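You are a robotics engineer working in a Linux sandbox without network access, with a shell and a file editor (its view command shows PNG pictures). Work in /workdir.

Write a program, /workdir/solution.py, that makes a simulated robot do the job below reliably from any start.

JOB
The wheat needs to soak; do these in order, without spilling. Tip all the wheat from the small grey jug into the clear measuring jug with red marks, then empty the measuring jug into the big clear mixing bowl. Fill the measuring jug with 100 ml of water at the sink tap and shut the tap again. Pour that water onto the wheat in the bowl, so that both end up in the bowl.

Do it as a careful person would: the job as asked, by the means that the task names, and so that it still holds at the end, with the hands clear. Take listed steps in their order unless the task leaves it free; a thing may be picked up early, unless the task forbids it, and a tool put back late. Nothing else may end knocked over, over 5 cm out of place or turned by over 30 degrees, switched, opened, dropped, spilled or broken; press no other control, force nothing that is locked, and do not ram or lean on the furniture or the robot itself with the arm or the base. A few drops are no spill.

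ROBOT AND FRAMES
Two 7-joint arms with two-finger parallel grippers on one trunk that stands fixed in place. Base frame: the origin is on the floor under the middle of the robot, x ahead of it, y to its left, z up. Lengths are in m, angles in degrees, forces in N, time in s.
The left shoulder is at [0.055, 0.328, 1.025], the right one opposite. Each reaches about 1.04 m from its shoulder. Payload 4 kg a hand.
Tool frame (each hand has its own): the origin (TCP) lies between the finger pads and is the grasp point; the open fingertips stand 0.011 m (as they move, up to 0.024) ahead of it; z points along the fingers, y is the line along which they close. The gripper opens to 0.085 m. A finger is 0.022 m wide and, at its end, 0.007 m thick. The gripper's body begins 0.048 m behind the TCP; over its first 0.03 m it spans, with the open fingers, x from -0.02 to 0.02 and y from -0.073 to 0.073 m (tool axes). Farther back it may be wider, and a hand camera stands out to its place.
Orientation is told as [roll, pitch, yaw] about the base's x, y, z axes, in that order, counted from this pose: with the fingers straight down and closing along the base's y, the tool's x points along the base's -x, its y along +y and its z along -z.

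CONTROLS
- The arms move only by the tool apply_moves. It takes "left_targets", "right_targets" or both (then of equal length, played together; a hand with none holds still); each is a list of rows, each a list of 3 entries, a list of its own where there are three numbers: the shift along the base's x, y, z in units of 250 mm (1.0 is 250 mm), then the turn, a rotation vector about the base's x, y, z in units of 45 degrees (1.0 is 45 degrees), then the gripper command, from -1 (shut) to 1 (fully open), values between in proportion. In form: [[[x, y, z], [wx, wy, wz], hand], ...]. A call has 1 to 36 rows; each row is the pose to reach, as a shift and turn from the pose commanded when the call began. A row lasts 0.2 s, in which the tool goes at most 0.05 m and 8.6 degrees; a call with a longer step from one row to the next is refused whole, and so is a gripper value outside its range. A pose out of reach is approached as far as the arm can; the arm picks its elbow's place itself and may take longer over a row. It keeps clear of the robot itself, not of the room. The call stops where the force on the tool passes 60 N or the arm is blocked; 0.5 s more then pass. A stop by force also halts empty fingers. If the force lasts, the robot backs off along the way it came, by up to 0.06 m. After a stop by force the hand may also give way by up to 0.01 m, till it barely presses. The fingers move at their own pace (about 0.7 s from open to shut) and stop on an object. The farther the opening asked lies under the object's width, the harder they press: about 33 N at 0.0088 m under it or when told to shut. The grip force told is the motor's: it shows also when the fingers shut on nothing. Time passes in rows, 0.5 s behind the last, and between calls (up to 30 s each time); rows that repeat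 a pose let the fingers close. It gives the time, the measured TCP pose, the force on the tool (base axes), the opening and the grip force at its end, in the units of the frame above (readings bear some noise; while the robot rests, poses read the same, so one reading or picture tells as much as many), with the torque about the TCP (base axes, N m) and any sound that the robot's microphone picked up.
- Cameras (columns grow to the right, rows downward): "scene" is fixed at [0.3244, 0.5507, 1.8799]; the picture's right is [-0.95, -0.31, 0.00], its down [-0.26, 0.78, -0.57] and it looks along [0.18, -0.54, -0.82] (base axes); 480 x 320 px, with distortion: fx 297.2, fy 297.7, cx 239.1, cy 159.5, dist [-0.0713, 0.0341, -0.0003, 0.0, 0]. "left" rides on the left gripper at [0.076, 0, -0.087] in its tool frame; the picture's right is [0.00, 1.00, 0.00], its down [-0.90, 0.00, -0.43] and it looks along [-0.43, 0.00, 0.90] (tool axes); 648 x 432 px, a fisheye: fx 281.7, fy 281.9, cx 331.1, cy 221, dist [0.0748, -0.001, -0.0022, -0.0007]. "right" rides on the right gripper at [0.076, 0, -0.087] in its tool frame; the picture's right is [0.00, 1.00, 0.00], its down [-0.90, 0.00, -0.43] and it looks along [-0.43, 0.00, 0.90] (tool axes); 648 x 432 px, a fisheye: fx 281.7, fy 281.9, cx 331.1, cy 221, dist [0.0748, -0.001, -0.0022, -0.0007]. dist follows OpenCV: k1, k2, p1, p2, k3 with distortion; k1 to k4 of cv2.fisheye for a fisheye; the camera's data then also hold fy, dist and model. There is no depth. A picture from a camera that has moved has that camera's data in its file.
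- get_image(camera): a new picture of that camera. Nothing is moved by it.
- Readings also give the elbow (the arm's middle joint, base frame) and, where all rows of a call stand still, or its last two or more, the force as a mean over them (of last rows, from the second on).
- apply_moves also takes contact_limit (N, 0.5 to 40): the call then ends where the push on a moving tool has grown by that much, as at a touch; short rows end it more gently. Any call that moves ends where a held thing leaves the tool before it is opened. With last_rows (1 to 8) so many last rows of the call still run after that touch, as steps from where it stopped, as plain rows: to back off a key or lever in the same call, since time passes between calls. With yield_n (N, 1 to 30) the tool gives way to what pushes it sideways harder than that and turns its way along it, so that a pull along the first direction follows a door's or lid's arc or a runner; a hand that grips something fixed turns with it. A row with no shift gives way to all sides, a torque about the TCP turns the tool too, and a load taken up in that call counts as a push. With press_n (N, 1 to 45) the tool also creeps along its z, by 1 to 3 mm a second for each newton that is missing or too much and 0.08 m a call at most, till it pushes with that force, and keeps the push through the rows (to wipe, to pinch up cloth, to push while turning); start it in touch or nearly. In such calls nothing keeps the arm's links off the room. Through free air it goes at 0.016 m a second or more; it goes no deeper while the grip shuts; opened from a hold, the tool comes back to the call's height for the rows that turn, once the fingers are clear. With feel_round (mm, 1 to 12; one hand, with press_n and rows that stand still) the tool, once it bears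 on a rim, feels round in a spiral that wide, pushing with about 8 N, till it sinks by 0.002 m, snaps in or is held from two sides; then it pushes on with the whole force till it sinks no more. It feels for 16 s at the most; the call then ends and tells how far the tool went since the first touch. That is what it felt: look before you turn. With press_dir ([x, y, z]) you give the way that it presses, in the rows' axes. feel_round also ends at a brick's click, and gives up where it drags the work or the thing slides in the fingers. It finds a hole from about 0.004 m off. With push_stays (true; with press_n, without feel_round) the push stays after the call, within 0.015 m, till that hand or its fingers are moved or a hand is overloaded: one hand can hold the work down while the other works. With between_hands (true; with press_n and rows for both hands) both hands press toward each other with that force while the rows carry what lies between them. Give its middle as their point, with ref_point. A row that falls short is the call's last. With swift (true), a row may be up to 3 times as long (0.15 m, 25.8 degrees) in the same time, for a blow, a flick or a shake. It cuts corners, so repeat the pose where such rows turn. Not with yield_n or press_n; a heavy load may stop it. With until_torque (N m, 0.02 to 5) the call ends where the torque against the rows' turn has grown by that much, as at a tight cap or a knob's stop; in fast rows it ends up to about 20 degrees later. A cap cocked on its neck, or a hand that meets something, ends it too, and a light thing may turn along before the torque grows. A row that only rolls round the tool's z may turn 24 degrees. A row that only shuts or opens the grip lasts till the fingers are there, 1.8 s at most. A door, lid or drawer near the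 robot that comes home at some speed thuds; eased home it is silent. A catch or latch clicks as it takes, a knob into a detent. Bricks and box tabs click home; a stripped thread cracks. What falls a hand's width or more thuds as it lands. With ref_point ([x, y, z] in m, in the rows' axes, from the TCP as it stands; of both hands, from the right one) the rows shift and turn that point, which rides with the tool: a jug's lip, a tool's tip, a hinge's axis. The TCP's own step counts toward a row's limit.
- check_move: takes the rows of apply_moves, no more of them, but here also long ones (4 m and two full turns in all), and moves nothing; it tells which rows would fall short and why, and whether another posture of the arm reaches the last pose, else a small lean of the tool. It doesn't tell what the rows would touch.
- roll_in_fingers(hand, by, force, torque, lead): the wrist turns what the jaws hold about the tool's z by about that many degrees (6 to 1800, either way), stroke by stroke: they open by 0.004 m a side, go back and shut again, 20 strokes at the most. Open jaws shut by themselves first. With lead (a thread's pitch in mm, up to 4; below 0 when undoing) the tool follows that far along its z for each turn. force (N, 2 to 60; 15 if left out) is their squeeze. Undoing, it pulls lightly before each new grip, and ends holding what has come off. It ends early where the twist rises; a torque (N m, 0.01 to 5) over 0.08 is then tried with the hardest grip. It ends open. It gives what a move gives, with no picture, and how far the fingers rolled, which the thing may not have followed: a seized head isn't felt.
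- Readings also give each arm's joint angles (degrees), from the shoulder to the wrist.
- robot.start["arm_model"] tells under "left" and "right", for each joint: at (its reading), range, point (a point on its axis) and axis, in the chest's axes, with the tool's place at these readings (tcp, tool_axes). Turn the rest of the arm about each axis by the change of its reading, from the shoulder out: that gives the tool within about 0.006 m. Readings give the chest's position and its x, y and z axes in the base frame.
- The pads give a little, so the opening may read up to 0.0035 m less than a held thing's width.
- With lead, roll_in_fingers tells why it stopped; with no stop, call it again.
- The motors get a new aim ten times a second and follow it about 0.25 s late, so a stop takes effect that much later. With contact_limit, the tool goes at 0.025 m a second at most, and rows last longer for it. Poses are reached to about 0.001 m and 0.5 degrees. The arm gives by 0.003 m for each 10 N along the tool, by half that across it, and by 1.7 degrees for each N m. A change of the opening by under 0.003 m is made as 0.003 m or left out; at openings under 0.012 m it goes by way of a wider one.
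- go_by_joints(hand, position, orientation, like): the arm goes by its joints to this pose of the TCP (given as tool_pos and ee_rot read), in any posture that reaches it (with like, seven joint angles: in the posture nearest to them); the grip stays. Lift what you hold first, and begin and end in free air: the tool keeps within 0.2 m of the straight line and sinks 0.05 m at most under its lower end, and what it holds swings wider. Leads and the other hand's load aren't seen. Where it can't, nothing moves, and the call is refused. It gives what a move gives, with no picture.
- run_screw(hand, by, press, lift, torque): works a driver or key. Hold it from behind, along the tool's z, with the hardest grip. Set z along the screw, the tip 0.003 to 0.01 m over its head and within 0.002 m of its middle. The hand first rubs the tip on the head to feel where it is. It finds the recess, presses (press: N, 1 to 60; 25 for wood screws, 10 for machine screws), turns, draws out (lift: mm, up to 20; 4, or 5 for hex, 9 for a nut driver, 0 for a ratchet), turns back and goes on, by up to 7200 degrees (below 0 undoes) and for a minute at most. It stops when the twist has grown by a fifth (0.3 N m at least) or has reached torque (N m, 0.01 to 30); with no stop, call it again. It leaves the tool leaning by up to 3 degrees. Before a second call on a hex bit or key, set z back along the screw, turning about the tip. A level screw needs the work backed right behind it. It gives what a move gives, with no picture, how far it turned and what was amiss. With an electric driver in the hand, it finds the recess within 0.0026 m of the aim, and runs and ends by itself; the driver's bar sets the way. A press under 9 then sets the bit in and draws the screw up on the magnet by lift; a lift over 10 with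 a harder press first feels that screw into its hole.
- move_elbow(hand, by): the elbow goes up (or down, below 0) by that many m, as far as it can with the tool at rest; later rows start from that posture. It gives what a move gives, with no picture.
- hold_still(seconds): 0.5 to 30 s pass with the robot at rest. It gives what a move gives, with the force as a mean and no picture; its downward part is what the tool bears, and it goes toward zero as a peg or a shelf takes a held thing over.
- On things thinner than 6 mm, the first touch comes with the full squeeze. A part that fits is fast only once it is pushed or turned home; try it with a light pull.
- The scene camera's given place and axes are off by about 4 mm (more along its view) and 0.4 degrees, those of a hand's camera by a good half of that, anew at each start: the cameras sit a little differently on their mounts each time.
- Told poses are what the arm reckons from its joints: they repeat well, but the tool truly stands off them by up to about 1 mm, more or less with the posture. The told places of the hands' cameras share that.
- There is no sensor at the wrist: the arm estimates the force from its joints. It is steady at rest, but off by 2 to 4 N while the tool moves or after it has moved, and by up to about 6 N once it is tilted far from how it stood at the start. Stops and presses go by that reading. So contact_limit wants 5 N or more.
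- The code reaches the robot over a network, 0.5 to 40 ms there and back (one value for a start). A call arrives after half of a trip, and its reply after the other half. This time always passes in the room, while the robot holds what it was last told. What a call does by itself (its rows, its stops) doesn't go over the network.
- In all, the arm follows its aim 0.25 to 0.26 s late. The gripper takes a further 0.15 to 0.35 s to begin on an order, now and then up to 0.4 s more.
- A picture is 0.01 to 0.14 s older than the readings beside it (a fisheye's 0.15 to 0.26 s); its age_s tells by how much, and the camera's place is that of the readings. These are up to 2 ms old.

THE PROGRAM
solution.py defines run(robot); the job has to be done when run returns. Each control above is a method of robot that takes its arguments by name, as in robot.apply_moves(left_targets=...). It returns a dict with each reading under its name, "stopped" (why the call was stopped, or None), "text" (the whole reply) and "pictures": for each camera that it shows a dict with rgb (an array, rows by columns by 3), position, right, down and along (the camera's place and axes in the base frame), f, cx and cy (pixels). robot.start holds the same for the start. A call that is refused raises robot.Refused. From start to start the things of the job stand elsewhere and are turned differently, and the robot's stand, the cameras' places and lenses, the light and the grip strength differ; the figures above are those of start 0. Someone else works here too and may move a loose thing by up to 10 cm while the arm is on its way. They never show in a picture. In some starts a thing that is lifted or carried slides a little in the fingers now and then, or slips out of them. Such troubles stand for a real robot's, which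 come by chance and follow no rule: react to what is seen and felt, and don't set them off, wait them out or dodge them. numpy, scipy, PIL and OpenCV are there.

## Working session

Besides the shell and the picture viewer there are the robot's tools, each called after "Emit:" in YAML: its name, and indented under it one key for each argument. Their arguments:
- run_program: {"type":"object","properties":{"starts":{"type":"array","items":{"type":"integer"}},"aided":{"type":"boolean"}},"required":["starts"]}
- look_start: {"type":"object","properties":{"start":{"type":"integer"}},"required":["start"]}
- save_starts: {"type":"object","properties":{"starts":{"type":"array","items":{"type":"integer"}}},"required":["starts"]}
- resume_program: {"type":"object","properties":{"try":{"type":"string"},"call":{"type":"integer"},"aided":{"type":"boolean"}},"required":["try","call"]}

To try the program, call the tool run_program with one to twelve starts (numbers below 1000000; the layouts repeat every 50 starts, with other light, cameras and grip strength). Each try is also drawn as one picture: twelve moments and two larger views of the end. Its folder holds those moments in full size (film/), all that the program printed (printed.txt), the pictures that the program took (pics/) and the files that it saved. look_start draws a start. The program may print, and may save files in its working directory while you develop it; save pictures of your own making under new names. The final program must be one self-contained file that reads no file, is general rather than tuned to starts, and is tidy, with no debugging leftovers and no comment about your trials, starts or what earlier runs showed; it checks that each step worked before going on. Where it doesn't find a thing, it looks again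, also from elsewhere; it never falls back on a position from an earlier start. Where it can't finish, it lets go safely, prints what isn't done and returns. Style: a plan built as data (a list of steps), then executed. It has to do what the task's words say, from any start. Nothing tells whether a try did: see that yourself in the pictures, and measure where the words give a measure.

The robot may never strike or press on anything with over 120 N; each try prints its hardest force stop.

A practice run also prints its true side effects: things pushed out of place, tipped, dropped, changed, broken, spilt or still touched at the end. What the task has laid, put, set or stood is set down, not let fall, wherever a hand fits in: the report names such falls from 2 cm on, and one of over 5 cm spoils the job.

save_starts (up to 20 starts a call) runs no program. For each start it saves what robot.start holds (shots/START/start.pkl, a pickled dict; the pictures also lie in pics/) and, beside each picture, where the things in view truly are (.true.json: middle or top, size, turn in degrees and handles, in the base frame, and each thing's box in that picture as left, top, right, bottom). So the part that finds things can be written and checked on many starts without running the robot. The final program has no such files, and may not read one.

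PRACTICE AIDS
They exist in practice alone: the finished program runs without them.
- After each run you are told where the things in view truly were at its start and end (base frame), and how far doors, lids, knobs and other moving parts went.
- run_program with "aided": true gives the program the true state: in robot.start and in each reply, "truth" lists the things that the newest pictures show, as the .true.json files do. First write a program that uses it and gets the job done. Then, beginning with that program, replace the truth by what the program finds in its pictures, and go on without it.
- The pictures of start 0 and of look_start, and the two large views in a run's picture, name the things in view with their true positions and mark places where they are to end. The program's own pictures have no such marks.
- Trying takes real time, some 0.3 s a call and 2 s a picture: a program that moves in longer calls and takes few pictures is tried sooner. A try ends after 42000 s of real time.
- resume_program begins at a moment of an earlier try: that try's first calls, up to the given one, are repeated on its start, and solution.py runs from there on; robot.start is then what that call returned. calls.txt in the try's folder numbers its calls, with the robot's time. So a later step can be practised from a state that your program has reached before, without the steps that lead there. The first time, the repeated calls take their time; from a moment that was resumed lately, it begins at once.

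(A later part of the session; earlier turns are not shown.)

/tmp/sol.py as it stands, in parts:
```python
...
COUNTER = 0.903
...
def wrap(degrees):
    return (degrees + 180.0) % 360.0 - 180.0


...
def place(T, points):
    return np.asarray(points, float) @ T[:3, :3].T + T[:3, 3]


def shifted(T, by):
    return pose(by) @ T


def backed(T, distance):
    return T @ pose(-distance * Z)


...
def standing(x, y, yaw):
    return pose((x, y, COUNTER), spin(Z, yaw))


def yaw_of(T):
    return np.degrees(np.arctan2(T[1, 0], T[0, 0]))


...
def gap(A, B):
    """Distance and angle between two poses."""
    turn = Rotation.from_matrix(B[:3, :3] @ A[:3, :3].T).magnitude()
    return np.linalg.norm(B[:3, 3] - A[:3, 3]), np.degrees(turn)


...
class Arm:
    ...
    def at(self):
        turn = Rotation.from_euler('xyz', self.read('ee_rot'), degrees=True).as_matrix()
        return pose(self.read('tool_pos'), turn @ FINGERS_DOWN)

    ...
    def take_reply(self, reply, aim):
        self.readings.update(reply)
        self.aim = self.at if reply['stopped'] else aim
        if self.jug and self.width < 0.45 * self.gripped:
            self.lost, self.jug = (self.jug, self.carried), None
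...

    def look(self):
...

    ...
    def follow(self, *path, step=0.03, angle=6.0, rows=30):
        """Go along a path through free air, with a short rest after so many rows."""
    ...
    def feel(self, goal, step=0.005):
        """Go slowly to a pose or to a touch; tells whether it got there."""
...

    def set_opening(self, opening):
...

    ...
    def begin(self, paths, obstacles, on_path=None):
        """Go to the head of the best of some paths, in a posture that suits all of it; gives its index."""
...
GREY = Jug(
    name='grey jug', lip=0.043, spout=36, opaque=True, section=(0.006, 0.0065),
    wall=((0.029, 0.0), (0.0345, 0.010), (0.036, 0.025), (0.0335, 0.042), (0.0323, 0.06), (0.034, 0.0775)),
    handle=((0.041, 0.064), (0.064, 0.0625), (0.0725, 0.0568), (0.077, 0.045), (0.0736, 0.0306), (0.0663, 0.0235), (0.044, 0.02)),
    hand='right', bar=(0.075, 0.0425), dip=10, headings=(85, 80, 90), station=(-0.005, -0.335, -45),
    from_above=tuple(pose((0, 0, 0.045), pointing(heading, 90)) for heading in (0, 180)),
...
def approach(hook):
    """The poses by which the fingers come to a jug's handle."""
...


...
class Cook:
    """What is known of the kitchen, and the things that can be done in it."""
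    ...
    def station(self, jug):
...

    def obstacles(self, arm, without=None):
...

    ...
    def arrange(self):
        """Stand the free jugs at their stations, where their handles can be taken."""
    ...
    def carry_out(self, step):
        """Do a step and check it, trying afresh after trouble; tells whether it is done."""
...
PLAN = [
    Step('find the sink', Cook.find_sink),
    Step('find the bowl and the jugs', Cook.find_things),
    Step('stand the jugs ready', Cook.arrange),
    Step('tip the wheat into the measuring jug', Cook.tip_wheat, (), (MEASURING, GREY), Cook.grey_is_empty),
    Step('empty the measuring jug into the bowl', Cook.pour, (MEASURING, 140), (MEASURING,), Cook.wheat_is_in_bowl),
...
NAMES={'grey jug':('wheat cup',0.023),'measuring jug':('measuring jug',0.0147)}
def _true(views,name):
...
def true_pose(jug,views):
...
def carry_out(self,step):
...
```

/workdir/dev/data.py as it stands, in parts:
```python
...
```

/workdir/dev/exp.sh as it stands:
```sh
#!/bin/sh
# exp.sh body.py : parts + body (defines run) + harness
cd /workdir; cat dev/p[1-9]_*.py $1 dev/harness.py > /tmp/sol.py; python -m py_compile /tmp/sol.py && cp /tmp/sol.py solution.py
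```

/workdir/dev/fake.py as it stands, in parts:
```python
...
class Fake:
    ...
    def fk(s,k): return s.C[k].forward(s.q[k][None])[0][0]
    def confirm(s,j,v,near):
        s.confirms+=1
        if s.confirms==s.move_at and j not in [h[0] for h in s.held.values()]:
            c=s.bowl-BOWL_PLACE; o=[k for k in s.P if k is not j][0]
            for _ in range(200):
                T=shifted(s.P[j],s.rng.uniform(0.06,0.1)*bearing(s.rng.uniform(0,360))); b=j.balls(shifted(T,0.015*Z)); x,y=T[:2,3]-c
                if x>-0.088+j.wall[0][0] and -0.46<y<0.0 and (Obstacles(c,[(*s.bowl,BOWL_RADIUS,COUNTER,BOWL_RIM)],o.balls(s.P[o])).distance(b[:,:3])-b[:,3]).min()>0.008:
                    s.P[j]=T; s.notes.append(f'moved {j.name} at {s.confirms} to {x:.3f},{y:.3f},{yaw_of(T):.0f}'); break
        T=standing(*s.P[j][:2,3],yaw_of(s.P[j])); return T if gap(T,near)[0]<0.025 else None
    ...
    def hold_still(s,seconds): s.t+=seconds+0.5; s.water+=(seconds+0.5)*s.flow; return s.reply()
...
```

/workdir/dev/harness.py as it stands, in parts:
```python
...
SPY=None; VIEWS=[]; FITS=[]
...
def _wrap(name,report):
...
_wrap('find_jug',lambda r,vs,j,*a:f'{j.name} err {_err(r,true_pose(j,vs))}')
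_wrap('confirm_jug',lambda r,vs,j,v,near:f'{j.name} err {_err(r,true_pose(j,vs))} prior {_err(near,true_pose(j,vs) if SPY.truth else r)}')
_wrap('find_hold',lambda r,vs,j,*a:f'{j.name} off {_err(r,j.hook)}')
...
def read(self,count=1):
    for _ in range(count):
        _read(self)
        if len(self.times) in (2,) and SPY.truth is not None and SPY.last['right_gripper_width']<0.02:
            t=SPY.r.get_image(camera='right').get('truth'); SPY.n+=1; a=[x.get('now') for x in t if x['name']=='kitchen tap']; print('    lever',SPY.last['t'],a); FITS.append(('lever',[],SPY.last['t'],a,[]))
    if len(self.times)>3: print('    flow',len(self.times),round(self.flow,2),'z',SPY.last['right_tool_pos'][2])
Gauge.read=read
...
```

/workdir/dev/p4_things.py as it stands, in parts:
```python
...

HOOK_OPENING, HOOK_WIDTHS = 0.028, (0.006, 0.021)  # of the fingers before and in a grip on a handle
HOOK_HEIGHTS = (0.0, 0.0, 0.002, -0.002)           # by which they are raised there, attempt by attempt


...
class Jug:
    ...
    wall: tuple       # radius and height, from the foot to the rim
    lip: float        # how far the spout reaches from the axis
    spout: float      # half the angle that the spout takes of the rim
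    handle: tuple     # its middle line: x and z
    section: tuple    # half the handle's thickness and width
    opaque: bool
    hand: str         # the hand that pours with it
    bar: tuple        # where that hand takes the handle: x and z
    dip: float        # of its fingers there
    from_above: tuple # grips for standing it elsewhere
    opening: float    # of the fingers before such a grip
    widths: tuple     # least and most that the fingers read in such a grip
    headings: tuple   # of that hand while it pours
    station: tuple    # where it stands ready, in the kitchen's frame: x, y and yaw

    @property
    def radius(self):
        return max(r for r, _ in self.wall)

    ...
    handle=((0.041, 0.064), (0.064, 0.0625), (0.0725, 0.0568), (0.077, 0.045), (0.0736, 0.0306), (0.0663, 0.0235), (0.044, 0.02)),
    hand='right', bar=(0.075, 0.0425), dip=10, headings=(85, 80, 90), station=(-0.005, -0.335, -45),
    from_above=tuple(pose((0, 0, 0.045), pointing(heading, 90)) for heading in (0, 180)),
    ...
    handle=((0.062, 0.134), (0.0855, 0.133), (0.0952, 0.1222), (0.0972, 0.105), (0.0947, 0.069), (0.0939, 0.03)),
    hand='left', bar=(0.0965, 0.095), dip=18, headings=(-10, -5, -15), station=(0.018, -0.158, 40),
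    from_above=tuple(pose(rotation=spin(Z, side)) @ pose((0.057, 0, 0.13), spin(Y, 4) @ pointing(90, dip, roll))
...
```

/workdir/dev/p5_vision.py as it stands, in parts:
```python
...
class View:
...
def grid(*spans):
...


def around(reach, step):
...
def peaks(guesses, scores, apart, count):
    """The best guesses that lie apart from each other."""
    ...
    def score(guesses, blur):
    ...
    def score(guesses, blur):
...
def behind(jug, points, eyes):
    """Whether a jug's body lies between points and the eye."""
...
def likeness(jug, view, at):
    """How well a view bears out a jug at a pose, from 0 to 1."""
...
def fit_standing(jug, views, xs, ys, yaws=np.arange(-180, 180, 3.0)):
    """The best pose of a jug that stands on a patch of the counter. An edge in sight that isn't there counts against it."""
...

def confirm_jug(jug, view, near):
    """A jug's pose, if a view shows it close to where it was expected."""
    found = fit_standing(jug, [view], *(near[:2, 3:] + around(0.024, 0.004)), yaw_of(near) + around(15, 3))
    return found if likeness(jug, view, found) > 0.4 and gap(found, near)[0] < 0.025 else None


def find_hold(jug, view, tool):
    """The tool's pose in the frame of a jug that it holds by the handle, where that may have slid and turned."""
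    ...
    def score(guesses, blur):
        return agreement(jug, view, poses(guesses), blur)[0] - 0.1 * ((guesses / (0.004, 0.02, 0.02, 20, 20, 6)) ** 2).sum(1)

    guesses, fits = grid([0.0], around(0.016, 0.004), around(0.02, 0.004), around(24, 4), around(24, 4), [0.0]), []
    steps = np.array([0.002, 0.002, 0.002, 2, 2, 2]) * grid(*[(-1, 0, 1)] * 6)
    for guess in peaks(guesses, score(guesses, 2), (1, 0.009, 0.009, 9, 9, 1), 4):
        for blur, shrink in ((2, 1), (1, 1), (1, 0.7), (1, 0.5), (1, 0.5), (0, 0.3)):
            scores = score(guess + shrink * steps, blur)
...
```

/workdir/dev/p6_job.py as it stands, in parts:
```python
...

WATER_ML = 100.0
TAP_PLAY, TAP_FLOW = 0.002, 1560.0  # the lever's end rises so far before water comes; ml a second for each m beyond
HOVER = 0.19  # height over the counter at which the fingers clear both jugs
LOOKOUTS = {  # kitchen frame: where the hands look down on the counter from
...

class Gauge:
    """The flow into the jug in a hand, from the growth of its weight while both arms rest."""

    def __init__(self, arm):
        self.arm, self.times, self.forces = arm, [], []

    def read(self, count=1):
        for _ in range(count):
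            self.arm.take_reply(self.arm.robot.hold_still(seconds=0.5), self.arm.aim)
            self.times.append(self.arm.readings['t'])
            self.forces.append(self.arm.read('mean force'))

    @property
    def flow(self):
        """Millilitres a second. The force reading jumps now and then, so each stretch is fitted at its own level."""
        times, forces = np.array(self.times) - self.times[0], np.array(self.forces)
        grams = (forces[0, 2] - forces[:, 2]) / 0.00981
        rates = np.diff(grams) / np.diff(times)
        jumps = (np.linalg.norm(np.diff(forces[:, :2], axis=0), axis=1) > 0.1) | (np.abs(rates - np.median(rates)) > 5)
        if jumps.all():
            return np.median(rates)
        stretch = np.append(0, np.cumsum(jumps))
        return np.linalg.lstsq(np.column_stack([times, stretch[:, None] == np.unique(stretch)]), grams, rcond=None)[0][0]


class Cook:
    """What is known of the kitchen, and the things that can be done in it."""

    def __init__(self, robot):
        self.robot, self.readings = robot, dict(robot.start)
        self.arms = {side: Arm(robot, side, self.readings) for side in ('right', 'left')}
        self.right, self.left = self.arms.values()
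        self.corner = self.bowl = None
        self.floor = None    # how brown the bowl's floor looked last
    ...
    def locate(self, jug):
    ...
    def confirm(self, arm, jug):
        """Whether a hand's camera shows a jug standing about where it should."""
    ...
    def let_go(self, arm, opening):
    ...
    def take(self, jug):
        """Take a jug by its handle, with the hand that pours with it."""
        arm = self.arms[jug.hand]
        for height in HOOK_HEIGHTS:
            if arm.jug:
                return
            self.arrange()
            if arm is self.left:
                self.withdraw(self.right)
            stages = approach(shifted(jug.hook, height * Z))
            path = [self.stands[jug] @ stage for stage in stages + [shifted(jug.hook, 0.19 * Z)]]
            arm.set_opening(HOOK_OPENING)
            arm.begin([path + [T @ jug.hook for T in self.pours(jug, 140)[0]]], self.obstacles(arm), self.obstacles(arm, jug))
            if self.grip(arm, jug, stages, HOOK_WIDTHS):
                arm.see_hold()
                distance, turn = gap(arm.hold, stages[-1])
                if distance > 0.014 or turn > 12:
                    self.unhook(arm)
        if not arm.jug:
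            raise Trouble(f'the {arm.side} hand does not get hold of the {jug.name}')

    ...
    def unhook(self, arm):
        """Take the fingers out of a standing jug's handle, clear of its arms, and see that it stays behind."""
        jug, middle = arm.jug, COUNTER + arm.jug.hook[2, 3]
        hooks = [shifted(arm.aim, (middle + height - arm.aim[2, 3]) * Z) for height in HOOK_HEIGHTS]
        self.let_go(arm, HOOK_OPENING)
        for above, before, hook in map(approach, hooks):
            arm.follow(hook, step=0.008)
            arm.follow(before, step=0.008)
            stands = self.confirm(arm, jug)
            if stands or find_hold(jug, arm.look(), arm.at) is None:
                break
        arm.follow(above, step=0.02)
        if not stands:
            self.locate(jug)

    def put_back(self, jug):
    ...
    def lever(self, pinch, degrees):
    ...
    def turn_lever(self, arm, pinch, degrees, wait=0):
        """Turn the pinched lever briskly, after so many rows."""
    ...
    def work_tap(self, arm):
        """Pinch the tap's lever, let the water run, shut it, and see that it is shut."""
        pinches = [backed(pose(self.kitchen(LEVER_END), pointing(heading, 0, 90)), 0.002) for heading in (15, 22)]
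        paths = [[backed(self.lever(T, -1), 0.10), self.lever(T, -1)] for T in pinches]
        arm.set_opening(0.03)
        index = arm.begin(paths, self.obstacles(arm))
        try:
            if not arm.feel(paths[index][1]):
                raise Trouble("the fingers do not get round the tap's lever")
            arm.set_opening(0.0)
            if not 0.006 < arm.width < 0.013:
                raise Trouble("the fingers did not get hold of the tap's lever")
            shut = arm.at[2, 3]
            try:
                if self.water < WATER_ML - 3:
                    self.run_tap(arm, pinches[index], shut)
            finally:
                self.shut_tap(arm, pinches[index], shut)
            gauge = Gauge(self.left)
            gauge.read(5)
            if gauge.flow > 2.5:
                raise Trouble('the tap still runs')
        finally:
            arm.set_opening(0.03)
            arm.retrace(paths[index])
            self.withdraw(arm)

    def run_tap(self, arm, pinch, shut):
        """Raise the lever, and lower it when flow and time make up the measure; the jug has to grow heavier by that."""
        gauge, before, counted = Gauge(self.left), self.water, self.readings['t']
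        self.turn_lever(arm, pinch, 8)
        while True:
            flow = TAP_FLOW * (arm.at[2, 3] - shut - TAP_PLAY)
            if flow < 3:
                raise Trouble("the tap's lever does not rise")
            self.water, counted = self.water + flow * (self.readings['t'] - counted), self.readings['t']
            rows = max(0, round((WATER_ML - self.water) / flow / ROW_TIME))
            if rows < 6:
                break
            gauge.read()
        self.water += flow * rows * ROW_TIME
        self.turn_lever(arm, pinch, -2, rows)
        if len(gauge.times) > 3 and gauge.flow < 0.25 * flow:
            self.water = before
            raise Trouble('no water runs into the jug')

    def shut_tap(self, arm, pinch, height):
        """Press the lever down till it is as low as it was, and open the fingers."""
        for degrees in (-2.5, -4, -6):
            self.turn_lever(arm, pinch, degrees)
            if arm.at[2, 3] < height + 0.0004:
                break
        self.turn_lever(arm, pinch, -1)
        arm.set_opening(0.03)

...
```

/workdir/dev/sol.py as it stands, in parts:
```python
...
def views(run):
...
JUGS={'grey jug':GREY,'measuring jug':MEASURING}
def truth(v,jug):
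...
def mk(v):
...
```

```bash
cd /workdir/dev; cat > exp_exit.py <<'E'

def run(robot):
    cook=Cook(robot)
    for step in PLAN[:2]: cook.carry_out(step)
    cook.arrange()
    arm,jug=cook.right,GREY
    def true():
        v=arm.look(); t=_true([v],'wheat cup')
        return (None,None) if t is None else (true_pose(jug,[v]),t['tilt'])
    def rel(A,B):
        if A is None or B is None: return None
        d=np.linalg.inv(A)@B; return (d[:2,3]*1000).round().astype(int).tolist(),round(yaw_of(d))
    def ready():
        cook.arrange(); stages=approach(jug.hook); path=[cook.stands[jug]@s for s in stages+[shifted(jug.hook,0.19*Z)]]
        arm.set_opening(0.028); arm.begin([path],cook.obstacles(arm),cook.obstacles(arm,jug))
        arm.follow(cook.stands[jug]@stages[1],step=0.02)
    ready()
    for opening,dzs in ((0.040,(0,-1,-2,-3,-4,-5,1,2,3)),(0.047,(-1,-3,-5,1,3)),(0.028,(-1,-2,-3,-4,-5,0,1,2))):
        for dz in dzs:
            arm.set_opening(opening)
            T0,_=true(); cook.stands[jug]=T0
            if gap(T0,cook.station(jug))[0]>0.03 or gap(T0,cook.station(jug))[1]>16:
                arm.follow(approach(T0@jug.hook)[0]); ready(); arm.set_opening(opening); T0,_=true(); cook.stands[jug]=T0
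            _,before,hook=approach(T0@shifted(jug.hook,-0.0015*Z))
            arm.follow(before); ok=arm.feel(hook); T1,t1=true()
            _,before,hook=approach(T0@shifted(jug.hook,0.001*dz*Z))
            arm.follow(hook,step=0.008); z=arm.at[2,3]; arm.follow(before,step=0.008); T2,t2=true()
            print('EXIT',opening,dz,'z %.4f'%z,'in',ok,rel(T0,T1),t1,'out',rel(T1 if T1 is not None else T0,T2),t2)
            if T2 is None or t2>1:
                print('EXIT hooked'); arm.follow(shifted(hook,-0.001*(dz+3)*Z),step=0.008); arm.set_opening(0.04); arm.follow(shifted(before,-0.001*(dz+3)*Z),step=0.008); T2,t2=true(); print('EXIT retry',rel(T0,T2),t2)
                if T2 is None or t2>1: return
E
./exp.sh dev/exp_exit.py
```

```text
(no output)
```

Emit:
run_program:
  starts: [115,110]
  aided: true

```text
start 115: the program ran to its end; ended at 542 s after 299 calls; force stops 0; side effects: none; picture: runs/021_start115/film.png
truly, at the start (base frame, m): wheat cup middle [0.373, -0.436, 0.941], turned 113.0 degrees; measuring jug middle [0.443, -0.196, 0.975], turned 82.0 degrees; weighing bowl middle [0.71, -0.2, 0.996], turned -90.0 degrees; tare button middle [0.614, -0.245, 0.926], slid to -0.0 (shut 0.0, open 0.003); kettle switch middle [0.654, -0.361, 0.941], turned to 0.0 degrees (shut 0.0, open 14.0); dishwasher program dial middle [0.323, -0.25, 0.777], turned to 0.0 degrees (shut 0.0, open 240.0); kettle lid middle [0.729, -0.442, 1.118], turned to -0.0 degrees (shut 0.0, open 82.0); kettle middle [0.702, -0.448, 1.017], turned -165.0 degrees; dishwasher start button middle [0.332, -0.5, 0.771], slid to -0.0 (shut 0.0, open 0.002); dishwasher power button middle [0.332, -0.15, 0.771], slid to -0.0 (shut 0.0, open 0.002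); kitchen scale middle [0.699, -0.202, 0.917], turned -82.0 degrees; kettle base middle [0.732, -0.44, 0.914], turned -165.0 degrees; lunch plate middle [0.63, 0.31, 0.768], turned -111.0 degrees
truly, at the end (base frame, m): wheat cup middle [0.433, -0.446, 0.941], turned -44.0 degrees; measuring jug middle [0.449, -0.243, 0.975], turned 37.0 degrees; weighing bowl middle [0.71, -0.2, 0.996], turned -90.0 degrees; kettle switch middle [0.654, -0.361, 0.941], turned to 0.0 degrees (shut 0.0, open 14.0); kettle middle [0.702, -0.448, 1.017], turned -165.0 degrees; washer lid middle [0.547, -0.774, 0.837], turned to -0.0 degrees (shut 0.0, open 95.0); kettle base middle [0.732, -0.44, 0.914], turned -165.0 degrees; tare button middle [0.614, -0.245, 0.926], slid to -0.0 (shut 0.0, open 0.003); toaster middle [0.561, -0.835, 0.933], turned -68.0 degrees; dishwasher program dial middle [0.323, -0.25, 0.777], turned to 0.0 degrees (shut 0.0, open 240.0); kettle lid middle [0.729, -0.442, 1.118], turned to -0.0 degrees (shut 0.0, open 82.0); washer power button middle [0.78, -0.704, 0.848], slid to -0.0 (shut 0.0, open 0.003); washer start button middle [0.78, -0.734, 0.848], slid to -0.0 (shut 0.0, open 0.003); kitchen scale middle [0.699, -0.202, 0.917], turned -82.0 degrees; washer dial middle [0.83, -0.639, 0.853], turned to 0.0 degrees (shut 0.0, open 240.0); right lower cupboard flap middle [0.589, 0.253, 1.636], turned to 0.0 degrees (shut 0.0, open 85.0)
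truly, parts that move: tare button slides from 0 (shut) to 3 (open) mm: -0 at the start, -0 to -0 on the way, -0 at the end; kettle switch turns from 0 (shut) to 14 (open) degrees: 0 at the start, 0 to 0 on the way, 0 at the end; dishwasher program dial turns from 0 (shut) to 240 (open) degrees: 0 at the start, 0 to 0 on the way, 0 at the end; kettle lid turns from 0 (shut) to 82 (open) degrees: -0 at the start, -0 to -0 on the way, -0 at the end; dishwasher start button slides from 0 (shut) to 2 (open) mm: -0 at the start, -0 to -0 on the way, -0 at the end; dishwasher power button slides from 0 (shut) to 2 (open) mm: -0 at the start, -0 to -0 on the way, -0 at the end; right lower cupboard flap turns from 0 (shut) to 85 (open) degrees: 0 at the start, 0 to 0 on the way, 0 at the end; washer lid turns from 0 (shut) to 95 (open) degrees: -0 at the start, -0 to -0 on the way, -0 at the end

start 110: the program ran to its end; ended at 400 s after 242 calls; force stops 0; side effects: none; picture: runs/021_start110/film.png
truly, at the start (base frame, m): wheat cup middle [0.449, -0.511, 0.941], turned -118.0 degrees; measuring jug middle [0.52, -0.288, 0.975], turned -84.0 degrees; weighing bowl middle [0.76, -0.2, 0.996], turned -90.0 degrees; blue door handle middle [0.212, -1.004, 1.04], turned to -0.0 degrees (shut 0.0, open 40.0); dishwasher start button middle [0.382, -0.5, 0.771], slid to -0.0 (shut 0.0, open 0.002); toaster lever middle [0.583, -0.847, 0.966], slid to -0.0 (shut 0.0, open 0.07)
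truly, at the end (base frame, m): wheat cup middle [0.48, -0.452, 0.941], turned -63.0 degrees; measuring jug middle [0.499, -0.242, 0.975], turned 37.0 degrees; weighing bowl middle [0.76, -0.2, 0.996], turned -90.0 degrees; kettle switch middle [0.704, -0.361, 0.941], turned to 0.0 degrees (shut 0.0, open 14.0); washer lid middle [0.597, -0.774, 0.837], turned to -0.0 degrees (shut 0.0, open 95.0); kettle middle [0.752, -0.448, 1.017], turned -165.0 degrees; kettle base middle [0.782, -0.44, 0.914], turned -165.0 degrees; dishwasher program dial middle [0.373, -0.25, 0.777], turned to 0.0 degrees (shut 0.0, open 240.0); tare button middle [0.664, -0.245, 0.926], slid to -0.0 (shut 0.0, open 0.003); toaster lever middle [0.583, -0.847, 0.966], slid to -0.0 (shut 0.0, open 0.07); toaster middle [0.611, -0.835, 0.933], turned -68.0 degrees; kettle lid middle [0.779, -0.442, 1.118], turned to -0.0 degrees (shut 0.0, open 82.0); washer power button middle [0.83, -0.704, 0.848], slid to -0.0 (shut 0.0, open 0.003); kitchen scale middle [0.749, -0.202, 0.917], turned -82.0 degrees; washer start button middle [0.83, -0.734, 0.848], slid to -0.0 (shut 0.0, open 0.003); right lower cupboard flap middle [0.639, 0.253, 1.636], turned to 0.0 degrees (shut 0.0, open 85.0)
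truly, parts that move: blue door handle turns from 0 (shut) to 40 (open) degrees: -0 at the start, -0 to -0 on the way, -0 at the end; dishwasher start button slides from 0 (shut) to 2 (open) mm: -0 at the start, -0 to -0 on the way, -0 at the end; toaster lever slides from 0 (shut) to 70 (open) mm: -0 at the start, -0 to -0 on the way, -0 at the end; kettle lid turns from 0 (shut) to 82 (open) degrees: -0 at the start, -0 to -0 on the way, -0 at the end; kettle switch turns from 0 (shut) to 14 (open) degrees: 0 at the start, 0 to 0 on the way, 0 at the end; tare button slides from 0 (shut) to 3 (open) mm: -0 at the start, -0 to -0 on the way, -0 at the end; right lower cupboard flap turns from 0 (shut) to 85 (open) degrees: 0 at the start, 0 to 0 on the way, 0 at the end; dishwasher program dial turns from 0 (shut) to 240 (open) degrees: 0 at the start, 0 to 0 on the way, 0 at the end
```

```bash
cd /workdir/runs; for s in 115 110; do echo == $s; grep -E 'EXIT|heard|Trace|Error|Trouble' 021_start$s/printed.txt | cut -c1-150; done
```

```text
== 115
EXIT 0.04 0 z 0.9465 in True ([0, 0], 0) 0 out ([0, 0], 0) 0
EXIT 0.04 -1 z 0.9453 in True ([0, 0], 0) 0 out ([0, 0], 0) 0
EXIT 0.04 -2 z 0.9437 in True ([0, 0], 0) 0 out ([0, 0], 0) 0
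EXIT 0.04 -3 z 0.9436 in True ([0, 0], 0) 0 out ([0, 0], 0) 0
EXIT 0.04 -4 z 0.9425 in True ([0, 0], 0) 0 out ([0, 1], -5) 0
EXIT 0.04 -5 z 0.9423 in True ([0, 0], 0) 0 out ([3, 6], -18) 0
EXIT 0.04 1 z 0.9468 in True ([0, 0], 0) 0 out ([0, 0], 0) 0
EXIT 0.04 2 z 0.9477 in True ([0, 0], 0) 0 out ([0, 0], 0) 0
EXIT 0.04 3 z 0.9492 in True ([0, 0], 0) 0 out ([0, 0], 0) 0
EXIT 0.047 -1 z 0.9447 in True ([0, 0], 0) 0 out ([0, 0], 0) 0
EXIT 0.047 -3 z 0.9434 in True ([0, 0], 0) 0 out ([0, 0], 0) 0
EXIT 0.047 -5 z 0.9421 in True ([0, 0], 0) 0 out ([1, 5], -15) 0
EXIT 0.047 1 z 0.9473 in True ([0, 0], 0) 0 out ([0, 0], 0) 0
EXIT 0.047 3 z 0.9489 in True ([0, 0], 0) 0 out ([11, -25], -32) 6
EXIT hooked
EXIT retry ([1, -2], -11) 0
EXIT 0.028 -1 z 0.9449 in True ([0, 0], 0) 0 out ([0, 0], 0) 0
EXIT 0.028 -2 z 0.9437 in True ([0, 0], 0) 0 out ([0, 0], 0) 0
EXIT 0.028 -3 z 0.9436 in True ([0, 0], 0) 0 out ([1, 0], -3) 0
EXIT 0.028 -4 z 0.9431 in True ([0, 0], 0) 0 out ([3, 6], -16) 0
EXIT 0.028 -5 z 0.9413 in True ([0, 0], 0) 0 out ([5, 8], -22) 0
EXIT 0.028 0 z 0.9457 in True ([0, 0], 0) 0 out ([0, 0], 0) 0
EXIT 0.028 1 z 0.9468 in True ([0, 0], 0) 0 out ([0, 0], 0) 0
EXIT 0.028 2 z 0.9477 in True ([0, 0], 1) 0 out ([0, 0], 0) 0
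== 110
EXIT 0.04 0 z 0.9467 in True ([0, 0], 0) 0 out ([0, 0], 0) 0
EXIT 0.04 -1 z 0.9456 in True ([0, 0], 0) 0 out ([0, 0], 0) 0
EXIT 0.04 -2 z 0.9443 in True ([0, 0], 0) 0 out ([0, 0], 0) 0
EXIT 0.04 -3 z 0.9435 in True ([0, 0], 0) 0 out ([0, 0], 0) 0
EXIT 0.04 -4 z 0.9425 in True ([0, 0], 0) 0 out ([0, 0], 0) 0
EXIT 0.04 -5 z 0.9415 in True ([0, 0], 0) 0 out ([1, 0], -2) 0
EXIT 0.04 1 z 0.9472 in True ([0, 0], 0) 0 out ([0, 0], 0) 0
EXIT 0.04 2 z 0.9478 in True ([0, 0], 0) 0 out ([9, -23], -31) 6
EXIT hooked
EXIT retry ([3, -2], -9) 0
EXIT 0.04 3 z 0.9485 in True ([0, 0], 0) 0 out ([11, -24], -32) 7
EXIT hooked
EXIT retry ([4, -1], -10) 0
EXIT 0.047 -1 z 0.9446 in True ([0, 0], 0) 0 out ([0, 0], 0) 0
EXIT 0.047 -3 z 0.9434 in True ([0, 0], 0) 0 out ([0, 0], 0) 0
EXIT 0.047 -5 z 0.9414 in True ([0, 0], 0) 0 out ([0, 0], -1) 0
EXIT 0.047 1 z 0.9475 in True ([0, 0], 0) 0 out ([0, 0], 0) 0
EXIT 0.047 3 z 0.9491 in True ([0, 0], 0) 0 out ([10, -25], -34) 7
EXIT hooked
EXIT retry ([0, -2], -12) 0
EXIT 0.028 -1 z 0.9447 in True ([0, 0], 0) 0 out ([0, 0], 0) 0
EXIT 0.028 -2 z 0.9445 in True ([0, 0], 0) 0 out ([0, 0], 0) 0
EXIT 0.028 -3 z 0.9436 in True ([0, 0], 0) 0 out ([0, 0], 0) 0
EXIT 0.028 -4 z 0.9426 in True ([0, 0], 0) 0 out ([0, 0], -4) 0
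EXIT 0.028 -5 z 0.9410 in True ([0, 0], 0) 0 out ([2, 4], -13) 0
EXIT 0.028 0 z 0.9458 in True ([0, 0], 0) 0 out ([0, 0], 0) 0
EXIT 0.028 1 z 0.9466 in True ([0, 0], 0) 0 out ([0, 0], 0) 0
EXIT 0.028 2 z 0.9486 in True ([0, 0], 0) 0 out ([6, -13], -21) 4
EXIT hooked
EXIT retry ([3, -2], -5) 0
```

```bash
cd /workdir/dev
python - <<'E'
import re
def sub(f,a,b):
    s=open(f).read(); assert s.count(a)==1,(f,a,s.count(a)); open(f,'w').write(s.replace(a,b))
f='p4_things.py'
sub(f,'''HOOK_OPENING, HOOK_WIDTHS = 0.028, (0.006, 0.021)  # of the fingers before and in a grip on a handle
HOOK_HEIGHTS = (0.0, 0.0, 0.002, -0.002)           # by which they are raised there, attempt by attempt
''','''HOOK_WIDTHS = (0.006, 0.021)               # least and most that the fingers read on a handle
HOOK_HEIGHTS = (0.0, 0.0, 0.0015, -0.0015)  # by which they are raised to go into it, attempt by attempt
UNHOOK_HEIGHTS = (-0.0005, -0.002, -0.003)  # and to come out
''')
sub(f,'''    dip: float        # of its fingers there
''','''    dip: float        # of its fingers there
    fork: float       # their opening on the way into the handle and out of it
''')
sub(f,"bar=(0.075, 0.0425), dip=10,","bar=(0.075, 0.041), dip=10, fork=0.04,")
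sub(f,"bar=(0.0965, 0.095), dip=18,","bar=(0.0965, 0.095), dip=18, fork=0.028,")
f='p5_vision.py'
sub(f,'''def confirm_jug(jug, view, near):
    """A jug's pose, if a view shows it close to where it was expected."""
    found = fit_standing(jug, [view], *(near[:2, 3:] + around(0.024, 0.004)), yaw_of(near) + around(15, 3))
    return found if likeness(jug, view, found) > 0.4 and gap(found, near)[0] < 0.025 else None
''','''def confirm_jug(jug, view, near, reach=0.024, turn=15):
    """A jug's pose, if a view shows it close to where it was expected."""
    found = fit_standing(jug, [view], *(near[:2, 3:] + around(reach, 0.004)), yaw_of(near) + around(turn, 3))
    return found if likeness(jug, view, found) > 0.4 and gap(found, near)[0] < reach else None
''')
sub(f,'''(0.004, 0.02, 0.02, 20, 20, 6)) ** 2).sum(1)

    guesses, fits = grid([0.0], around(0.016, 0.004), around(0.02, 0.004), around(24, 4), around(24, 4), [0.0]), []
    steps = np.array([0.002, 0.002, 0.002, 2, 2, 2]) * grid(*[(-1, 0, 1)] * 6)
    for guess in peaks(guesses, score(guesses, 2), (1, 0.009, 0.009, 9, 9, 1), 4):
''','''(0.004, 0.02, 0.02, 20, 20, 20)) ** 2).sum(1)

    slid = grid([0.0], around(0.016, 0.004), around(0.02, 0.004), around(24, 4), around(24, 4), [0.0])
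    swung = grid([0.0], [0.0], around(0.02, 0.004), around(24, 4), around(24, 4), around(36, 4))
    steps, fits = np.array([0.002, 0.002, 0.002, 2, 2, 2]) * grid(*[(-1, 0, 1)] * 6), []
    for guess in [guess for some in (slid, swung) for guess in peaks(some, score(some, 2), (1, 0.009, 0.009, 9, 9, 9), 3)]:
''')
f='p6_job.py'
s=open(f).read()
a=s.index('class Gauge:'); b=s.index('class Cook:')
s=s[:a]+'''class Gauge:
    """The flow into the jug in a hand, from the growth of its weight while both arms rest."""

    def __init__(self, arm):
        self.arm, self.times, self.grams = arm, [], []

    def read(self, count=1):
        for _ in range(count):
            self.arm.take_reply(self.arm.robot.hold_still(seconds=0.5), self.arm.aim)
            self.times.append(self.arm.readings['t'])
            self.grams.append(-self.arm.read('mean force')[2] / 0.00981)

    @property
    def flows(self):
        """Millilitres a second, from each reading to the next. The force reading jumps now and then and spoils one."""
        return np.diff(self.grams) / np.diff(self.times)


'''+s[b:]
open(f,'w').write(s)
sub(f,"arm.set_opening(HOOK_OPENING)\n            arm.begin(","arm.set_opening(jug.fork)\n            arm.begin(")
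sub(f,"                arm.set_opening(HOOK_OPENING)\n","                arm.set_opening(jug.fork)\n")
sub(f,'''        """Take the fingers out of a standing jug's handle, clear of its arms, and see that it stays behind."""
        jug, middle = arm.jug, COUNTER + arm.jug.hook[2, 3]
        hooks = [shifted(arm.aim, (middle + height - arm.aim[2, 3]) * Z) for height in HOOK_HEIGHTS]
        self.let_go(arm, HOOK_OPENING)
        for above, before, hook in map(approach, hooks):
            arm.follow(hook, step=0.008)
            arm.follow(before, step=0.008)
            stands = self.confirm(arm, jug)
            if stands or find_hold(jug, arm.look(), arm.at) is None:
                break
        arm.follow(above, step=0.02)
        if not stands:
            self.locate(jug)
''','''        """Take the fingers out of a standing jug's handle, and see that it stays behind.

        They go out low, because a finger that rubs on the handle's upper arm takes the jug along.
        """
        jug, middle = arm.jug, COUNTER + arm.jug.hook[2, 3]
        hooks = [shifted(arm.aim, (middle + height - arm.aim[2, 3]) * Z) for height in UNHOOK_HEIGHTS]
        self.let_go(arm, jug.fork)
        for above, before, hook in map(approach, hooks):
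            arm.follow(hook, step=0.008)
            arm.follow(before, step=0.008)
            found = confirm_jug(jug, arm.look(), self.stands[jug], 0.048, 45)
            free = found is not None and gap(found @ jug.hook, arm.at)[0] > 0.032
            if free:
                self.stands[jug] = found
                break
        arm.follow(above, step=0.02)
        if not free:
            self.locate(jug)
''')
sub(f,"[[backed(self.lever(T, -1), 0.10), self.lever(T, -1)] for T in pinches]","[[backed(self.lever(T, TAP_SHUT), 0.10), self.lever(T, TAP_SHUT)] for T in pinches]")
sub(f,"            if gauge.flow > 2.5:","            if gauge.flows.min() > 1.5:")
sub(f,"self.turn_lever(arm, pinch, 8)","self.turn_lever(arm, pinch, TAP_OPEN)")
sub(f,"self.turn_lever(arm, pinch, -2, rows)","self.turn_lever(arm, pinch, TAP_SHUT, rows)")
sub(f,"gauge.flow < 0.25 * flow:","gauge.flows.max() < 0.35 * flow:")
sub(f,'''        for degrees in (-2.5, -4, -6):
            self.turn_lever(arm, pinch, degrees)
            if arm.at[2, 3] < height + 0.0004:
                break
        self.turn_lever(arm, pinch, -1)
''','''        for further in (0.5, 2, 4):
            self.turn_lever(arm, pinch, TAP_SHUT - further)
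            if arm.at[2, 3] < height + 0.0004:
                break
        self.turn_lever(arm, pinch, TAP_SHUT)
''')
sub(f,"WATER_ML = 100.0\n","WATER_ML = 100.0\nTAP_SHUT, TAP_OPEN = -2.5, 8.0      # degrees of the hand about the lever's pivot; shut is pressed lightly on its stop\n")
sub('harness.py',"    if len(self.times)>3: print('    flow',len(self.times),round(self.flow,2),'z',SPY.last['right_tool_pos'][2])","    if len(self.times)>3: print('    flow',len(self.times),self.flows.round(1),'z',SPY.last['right_tool_pos'][2])")
sub('harness.py',"_wrap('confirm_jug',lambda r,vs,j,v,near:","_wrap('confirm_jug',lambda r,vs,j,v,near,*a:")
sub('fake.py',"def confirm(s,j,v,near):","def confirm(s,j,v,near,*a):")
E
grep -n HOOK_OPENING p*.py; export OMP_NUM_THREADS=1; python fake.py 0 6; python flows.py $(cd ../runs; ls -d 020_*) | cut -c1-200
```

```text
== 020_start102 288.3 1.0539 lever [(3.1, 7.8)]
  [3r 1.1 dz12.1] 2.1:12(-0.0,0.1) 3.1:22 4.2:40 5.2:53 6.2:82
  [4r 7.5 dz0.1]
  [2r 8.4 dz0.1]
  [2r 9.4 dz0.2]
== 020_start103 289.2 1.0553 lever [(3.7, 7.5)]
  [3r 1.7 dz11.7] 2.7:18 3.7:29 4.7:43 5.8:57
  [7r 8.3 dz0.0]
  [2r 9.4 dz0.0]
  [2r 10.3 dz0.0]
== 020_start105 319.9 1.0553 lever [(3.2, 7.7)]
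  [3r 1.1 dz11.9] 2.2:33(0.1,-0.5) 3.2:45 4.2:57 5.3:77 6.3:96
  [4r 7.6 dz0.0]
  [2r 8.5 dz-0.1]
  [2r 9.5 dz0.0]
== 020_start107 287.0 1.0534 lever [(3.2, 7.9)]
  [3r 1.1 dz12.3] 2.2:39(0.0,0.0) 3.2:39 4.3:52 5.3:67
  [7r 8.0 dz0.0]
  [2r 8.9 dz0.0]
  [2r 9.9 dz0.0]
== 020_start108 300.2 1.0528 lever [(3.4, 8.5)]
  [3r 1.3 dz12.8] 2.3:27(0.0,-0.0) 3.4:43 4.4:62 5.5:176(0.2,0.1)
  [5r 7.1 dz0.0]
  [2r 8.1 dz0.0]
  [2r 9.0 dz0.0]
== 020_start109 342.5 1.0549 lever [(3.2, 7.5)]
  [3r 1.1 dz12.1] 2.2:15(-0.2,0.1) 3.2:22 4.3:56 5.4:73
  [8r 7.5 dz0.1]
  [2r 8.4 dz0.0]
  [2r 9.4 dz0.1]
== 020_start110 328.1 1.0564 lever [(3.3, 7.3)]
  [3r 1.2 dz11.4] 2.2:86 3.3:93 4.3:116 5.4:105(0.4,0.7) 6.4:-12(0.1,1.1)
  [6r 8.1 dz0.0]
  [2r 9.0 dz-0.1]
  [2r 10.0 dz0.0]
== 020_start110 437.1 1.0562 lever [(3.2, 7.4)]
  [3r 1.1 dz11.6] 2.2:13 3.2:31 4.3:50 5.3:64 6.3:78
  [5r 7.9 dz-0.1]
  [2r 8.8 dz-0.1]
  [2r 9.7 dz0.0]
== 020_start111 285.8 1.0549 lever [(3.2, 7.6)]
  [3r 1.1 dz11.7] 2.1:21 3.2:34 4.2:47 5.2:62 6.3:78
  [5r 7.8 dz-0.1]
  [2r 8.7 dz-0.1]
  [2r 9.6 dz-0.1]
== 020_start113 281.0 1.0518 lever [(3.2, 9.6)]
  [3r 1.2 dz13.5] 2.2:32 3.2:52 4.3:74 5.3:97
  [4r 6.7 dz-0.8]
  [2r 7.6 dz-0.9]
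  [2r 8.5 dz-0.4]
== 020_start114 323.9 1.0573 lever [(3.1, 7.5)]
  [3r 1.1 dz11.6] 2.1:25(0.0,-0.0) 3.1:36 4.2:52 5.2:67 6.2:82
  [5r 7.7 dz-0.2]
  [2r 8.7 dz-0.2]
  [2r 9.6 dz-0.1]
== 020_start116 258.9 1.055 lever [(3.2, 7.3)]
  [3r 1.1 dz10.9] 2.2:28 3.2:34 4.3:50 5.4:64 6.4:77
  [6r 8.2 dz0.0]
  [2r 9.1 dz-0.1]
  [2r 10.0 dz0.0]Traceback (most recent call last):
  File "/workdir/dev/fake.py", line 88, in <module>
    if n[0]!='-': trial(int(n),'-v' in a,'-m' in a,'-s' in a)
                  ~~~~~^^^^^^^^^^^^^^^^^^^^^^^^^^^^^^^^^^^^^^
  File "/workdir/dev/fake.py", line 63, in trial
    f=Fake(n,mover,slides); looks=[]
  File "/workdir/dev/fake.py", line 17, in __init__
    t=s.T[nm]; c=np.array(t['centre'])-o*bearing(t['yaw']); s.P[j]=standing(c[0],c[1],t['yaw'])
      ~~~^^^^
KeyError: 'wheat cup'
```

```bash
cd /workdir/dev; cat tools_truth.py; ls ../shots/0 ../shots/6 ../shots/0/pics 2>&1 | head -30; ls ../shots | wc -l; ls ../pics | head
```

```text
import json,glob,pickle
def things(s):
    out={}
    for f in glob.glob(f'shots/{s}/pics/*.true.json'):
        for t in json.load(open(f))['things']: out[t['name']]=t
    return out
if __name__=='__main__':
  names=set()
  for s in range(50):
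    try: T=things(s); d=pickle.load(open(f'shots/{s}/start.pkl','rb'))
    except Exception as e: continue
    names|=set(T)
    def f(n):
        t=T.get(n)
        return '-' if t is None else f"{t['centre']} {t.get('size')} {t.get('yaw')}"
    print(s,'cup',f('wheat cup'),'jug',f('measuring jug'),'bowl',f('weighing bowl'),'dial',T.get('dishwasher program dial',{}).get('centre'),T.get('dishwasher start button',{}).get('centre'))
  print(names)
../shots/0:
pics
start.pkl

../shots/0/pics:
000_left.json
000_left.png
000_left.true.json
000_right.json
000_right.png
000_right.true.json
000_scene.json
000_scene.png
000_scene.true.json

../shots/6:
pics
start.pkl
50
```

```bash
cd /workdir/dev; sed -i "s#f'shots/#f'/workdir/shots/#" tools_truth.py; export OMP_NUM_THREADS=1; python fake.py 0 6 &
cat > evalu.py <<'E'
import sys; sys.path.insert(0,'/workdir/dev')
from sol import *
import time
# unhook test on views at the 'before' stage
def test(v,j,near):
    W=mk(v); f=fit_standing(j,[W],*(near[:2,3:]+around(0.048,0.004)),yaw_of(near)+around(45,3)); T=truth(v,j); v.pop('view')
    t=[t for t in v['truth'] or [] if t['name']==NAMES[j.name][0]]
    return f"{likeness(j,W,f):.2f} d{gap(f@j.hook,v['tool'])[0]*1000:.0f}"+(f" true d{gap(T@j.hook,v['tool'])[0]*1000:.0f} t{t[0]['tilt']} e{gap(f,T)[0]*1000:.0f}/{gap(f,T)[1]:.0f}" if T is not None else ' ?')
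for r in sys.argv[1:]:
    V,F=views(r); out=r
    if r.startswith('021'):
        for i,v in enumerate(V):
            if v['tool'] is None or abs(v['tool'][2,2])>0.3 or v['side']!='right' or v['tool'][2,3]<0.95 or v['tool'][2,3]>0.965: continue
            near=v['tool']@np.linalg.inv(backed(GREY.hook,0.055)); near=standing(*near[:2,3],yaw_of(near)); T=truth(v,GREY)
            if T is not None and gap(T,near)[1]<4: continue
            out+=f'\n {i} '+test(v,GREY,near)
    else:
        for f in F:
            if f[0]=='confirm_jug' and 'unhook' in V[f[1][0]]['who']: out+=f" | {f[2][0][0]}{f[1][0]} "+test(V[f[1][0]],JUGS[f[2][0]],f[2][1])
    print(out,flush=True)
E
python evalu.py $(cd ../runs; ls -d 021_* 020_* 016_*); wait
```

```text
016_start0 | g19 0.29 d80 true d79 t81 e75/25 | m24 0.85 d116 true d116 t0 e1/0
016_start1 | g21 0.77 d106 true d105 t0 e1/2 | m31 0.81 d114 true d114 t0 e4/0
016_start30 | g20 0.27 d81 true d80 t82 e76/26 | m25 0.83 d116 true d116 t0 e3/1
016_start6 | g27 0.25 d92 true d84 t80 e52/19 | m32 0.81 d116 true d117 t0 e1/0
020_start102 | g19 0.71 d54 true d54 t0 e3/2 | m33 0.72 d60 true d57 t0 e2/3
020_start103 | g18 0.75 d55 true d56 t0 e5/3 | m29 0.72 d54 true d56 t0 e3/1
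0 ok t 323 shifts 2 noway 0 swing 33.2 water 82 cpu 10
020_start105 | g21 0.70 d62 true d62 t0 e5/3 | m35 0.71 d48 true d47 t0 e1/1
020_start107 | g18 0.68 d53 true d53 t0 e3/2 | m28 0.75 d56 true d58 t0 e3/0
020_start108 | g19 0.70 d55 true d57 t0 e5/2 | m30 0.72 d57 true d56 t0 e2/1
020_start109 | g26 0.67 d54 true d53 t0 e3/3 | m36 0.69 d56 true d58 t0 e3/1
020_start110 | g21 0.67 d55 true d53 t0 e2/3 | m28 0.62 d55 true d57 t0 e2/1 | m37 0.67 d57 true d58 t0 e2/0
020_start111 | g19 0.69 d47 true d49 t0 e4/1 | m32 0.65 d41 true d41 t0 e1/0
020_start113 | g18 0.66 d56 true d56 t0 e3/2 | m28 0.72 d54 true d56 t0 e3/0
020_start114 | g24 0.73 d53 true d54 t0 e5/3 | m34 0.73 d63 true d60 t0 e2/2
6 ok t 313 shifts 2 noway 0 swing 30.0 water 82 cpu 12
020_start115 | g19 0.48 d11 true d12 t4 e4/1 | m24 0.72 d56 true d55 t0 e2/2
020_start116 | g16 0.73 d55 true d54 t0 e1/1 | m27 0.77 d57 true d56 t0 e2/1
021_start110
 26 0.41 d14 true d15 t6 e7/5
 27 0.73 d42 true d42 t0 e3/2
 29 0.42 d23 true d17 t7 e9/5
 30 0.79 d41 true d41 t0 e2/1
 31 0.78 d41 true d41 t0 e2/2
 45 0.40 d25 true d20 t7 e10/7
 46 0.70 d37 true d38 t0 e3/1
 47 0.68 d37 true d38 t0 e3/1
 55 0.77 d51 true d50 t0 e3/3
 61 0.72 d41 true d42 t0 e3/1
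 67 0.57 d23 true d19 t4 e2/4
 68 0.79 d45 true d46 t0 e3/1
021_start115
 24 0.77 d51 true d49 t0 e3/3
 26 0.77 d39 true d38 t0 e2/2
 43 0.73 d41 true d41 t0 e2/2
 47 0.51 d14 true d17 t6 e5/3
 48 0.81 d40 true d39 t0 e1/2
 49 0.79 d40 true d39 t0 e1/2
 61 0.73 d40 true d40 t0 e2/2
 67 0.71 d35 true d35 t0 e2/2
```

```bash
cd /workdir/dev; sed -i 's/arm.at)\[0\] > 0.032/arm.at)[0] > 0.03/' p6_job.py; export OMP_NUM_THREADS=1
cat > evalhold.py <<'E'
import sys; sys.path.insert(0,'/workdir/dev')
from sol import *
import time
def err(v,j,h):
    t=[t for t in v['truth'] or [] if t['name']==NAMES[j.name][0]]
    if h is None: return 'NONE'
    T=v['tool']@np.linalg.inv(h)
    if not t: return '?'
    return '%.0f/%.0f'%(1000*np.linalg.norm(place(T,(NAMES[j.name][1],0,j.height/2))-t[0]['centre']),wrap(yaw_of(T)-t[0]['yaw']))
for r in sys.argv[1:]:
    V,F=views(r); out=r[4:]; t0=time.time(); n=0
    for f in F:
        if f[0]=='find_hold' and 'unhook' not in V[f[1][0]]['who']:
            v=V[f[1][0]]; j=JUGS[f[2][0]]; h=find_hold(j,mk(v),v['tool']); n+=1
            a,b=err(v,j,f[3]),err(v,j,h); d=gap(h,f[3]) if h is not None and f[3] is not None else (1,0)
            out+=f" | {j.name[0]}{f[1][0]} {a}"+(f"->{b}" if d[0]>0.0015 or d[1]>1.5 else ''); v.pop('view')
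    print(out,'%.1fs'%((time.time()-t0)/n),flush=True)
E
python evalhold.py 020_start10{2,3,5,7,8,9} 019_start0 019_start12 > /tmp/h1.txt & python evalhold.py 020_start11{0,1,3,4,5,6} 019_start30 > /tmp/h2.txt; wait; cat /tmp/h1.txt /tmp/h2.txt
```

```text
start102 | m12 3/1 | g15 3/0 | g16 5/1 | g17 7/2->3/-0 | g18 4/2->4/3 | m21 16/1 | m22 4/0->4/0 | m23 7/1 | m26 11/2 | m27 10/-1->2/0 | m28 3/0 | m29 6/-2 | m32 3/-1->4/-2 3.4s
start103 | m12 3/0->2/-1 | g15 3/0 | g16 3/-1 | g17 3/1 | m20 4/2->2/-2 | m23 11/2 | m24 6/1->2/1 | m25 NONE->4/0 | m28 4/1 3.4s
start105 | m15 4/-2->4/-0 | g18 2/1 | g19 3/1->3/-1 | g20 2/1 | m23 NONE->9/-0 | m26 6/-0->6/0 | m27 3/-0 | m28 6/-2->6/1 | m29 4/-2 | m30 6/-5 | m31 2/-1 | m34 2/-1->5/-5 2.8s
start107 | m12 2/0 | g15 2/1 | g16 3/4 | g17 2/1 | m20 3/1 | m23 3/1 | m24 6/1->3/-2 | m27 3/1 3.1s
start108 | m12 2/-0 | g15 2/1 | g16 4/2->5/-0 | g17 3/1->3/-1 | g18 2/1 | m21 8/1->NONE | m22 9/1 | m25 11/0->5/-2 | m26 6/-0 | m29 8/1 3.0s
start109 | m18 2/-1->3/-2 | g21 2/1 | g22 6/-0->3/2 | g23 1/2 | g24 2/-0->3/1 | g25 2/1 | m28 NONE->NONE | m31 4/-0 | m32 NONE->NONE | m35 4/-1 3.1s
start0 | m12 3/-2->2/-1 | g15 2/1 | g16 3/2->1/2 | g17 1/1 | g18 1/2->2/0 | m21 8/-0 | m22 8/-0 | m25 3/-1->4/-1 | m26 4/-1 | m27 7/-4 | m28 5/-2 | m31 3/-2 3.4s
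start12 | m12 3/-2 | g15 1/2->2/1 | g16 2/-0->3/3 | g17 3/1 | m20 4/2->3/1 | m21 6/1->2/2 | m22 2/-1->5/1 | m25 5/-0 | m26 3/-0 | m29 2/0 3.5s
start110 | m15 3/-2 | g18 2/1 | g19 3/2->0/0 | g20 3/0 | m23 NONE->NONE | m26 4/-1 | m27 4/-1 | m31 2/-0->4/1 | m32 5/-0 | m33 NONE->NONE | m36 5/-1 3.1s
start111 | m12 2/-2 | g15 2/1 | g16 2/4 | g17 3/4 | g18 NONE->5/2 | m22 NONE->NONE | m25 6/-0 | m26 NONE->NONE | m27 5/-2 | m28 6/-2 | m31 4/-1 3.6s
start113 | m12 2/-1 | g15 0/2->1/0 | g16 3/3->4/-1 | g17 2/1 | m20 NONE->NONE | m23 3/0 | m24 NONE->NONE | m27 4/-1 3.5s
start114 | m18 2/-1 | g21 3/2 | g22 3/2->1/0 | g23 2/1 | m26 4/-0 | m29 11/0 | m30 5/-1->8/1 | m33 3/-1 3.3s
start115 | m12 4/-1->1/-0 | g15 2/-0->2/1 | g16 4/1->2/3 | g17 7/0->3/-1 | g18 1/0 3.6s
start116 | m9 3/-2 | g12 1/3->1/2 | g13 2/-1 | g14 2/0 | g15 1/3->2/1 | m18 6/0 | m21 4/-0 | m22 9/-1->6/-0 | m23 6/-1 | m26 4/-2 3.3s
start30 | m12 4/-1 | g15 2/1 | g16 2/1 | g17 2/2 | g18 3/2 | m21 NONE->NONE | m24 4/1 | m25 6/-1 | m26 4/-0->5/1 | m27 4/-2 | m28 6/-2 | m31 4/1 3.4s
```

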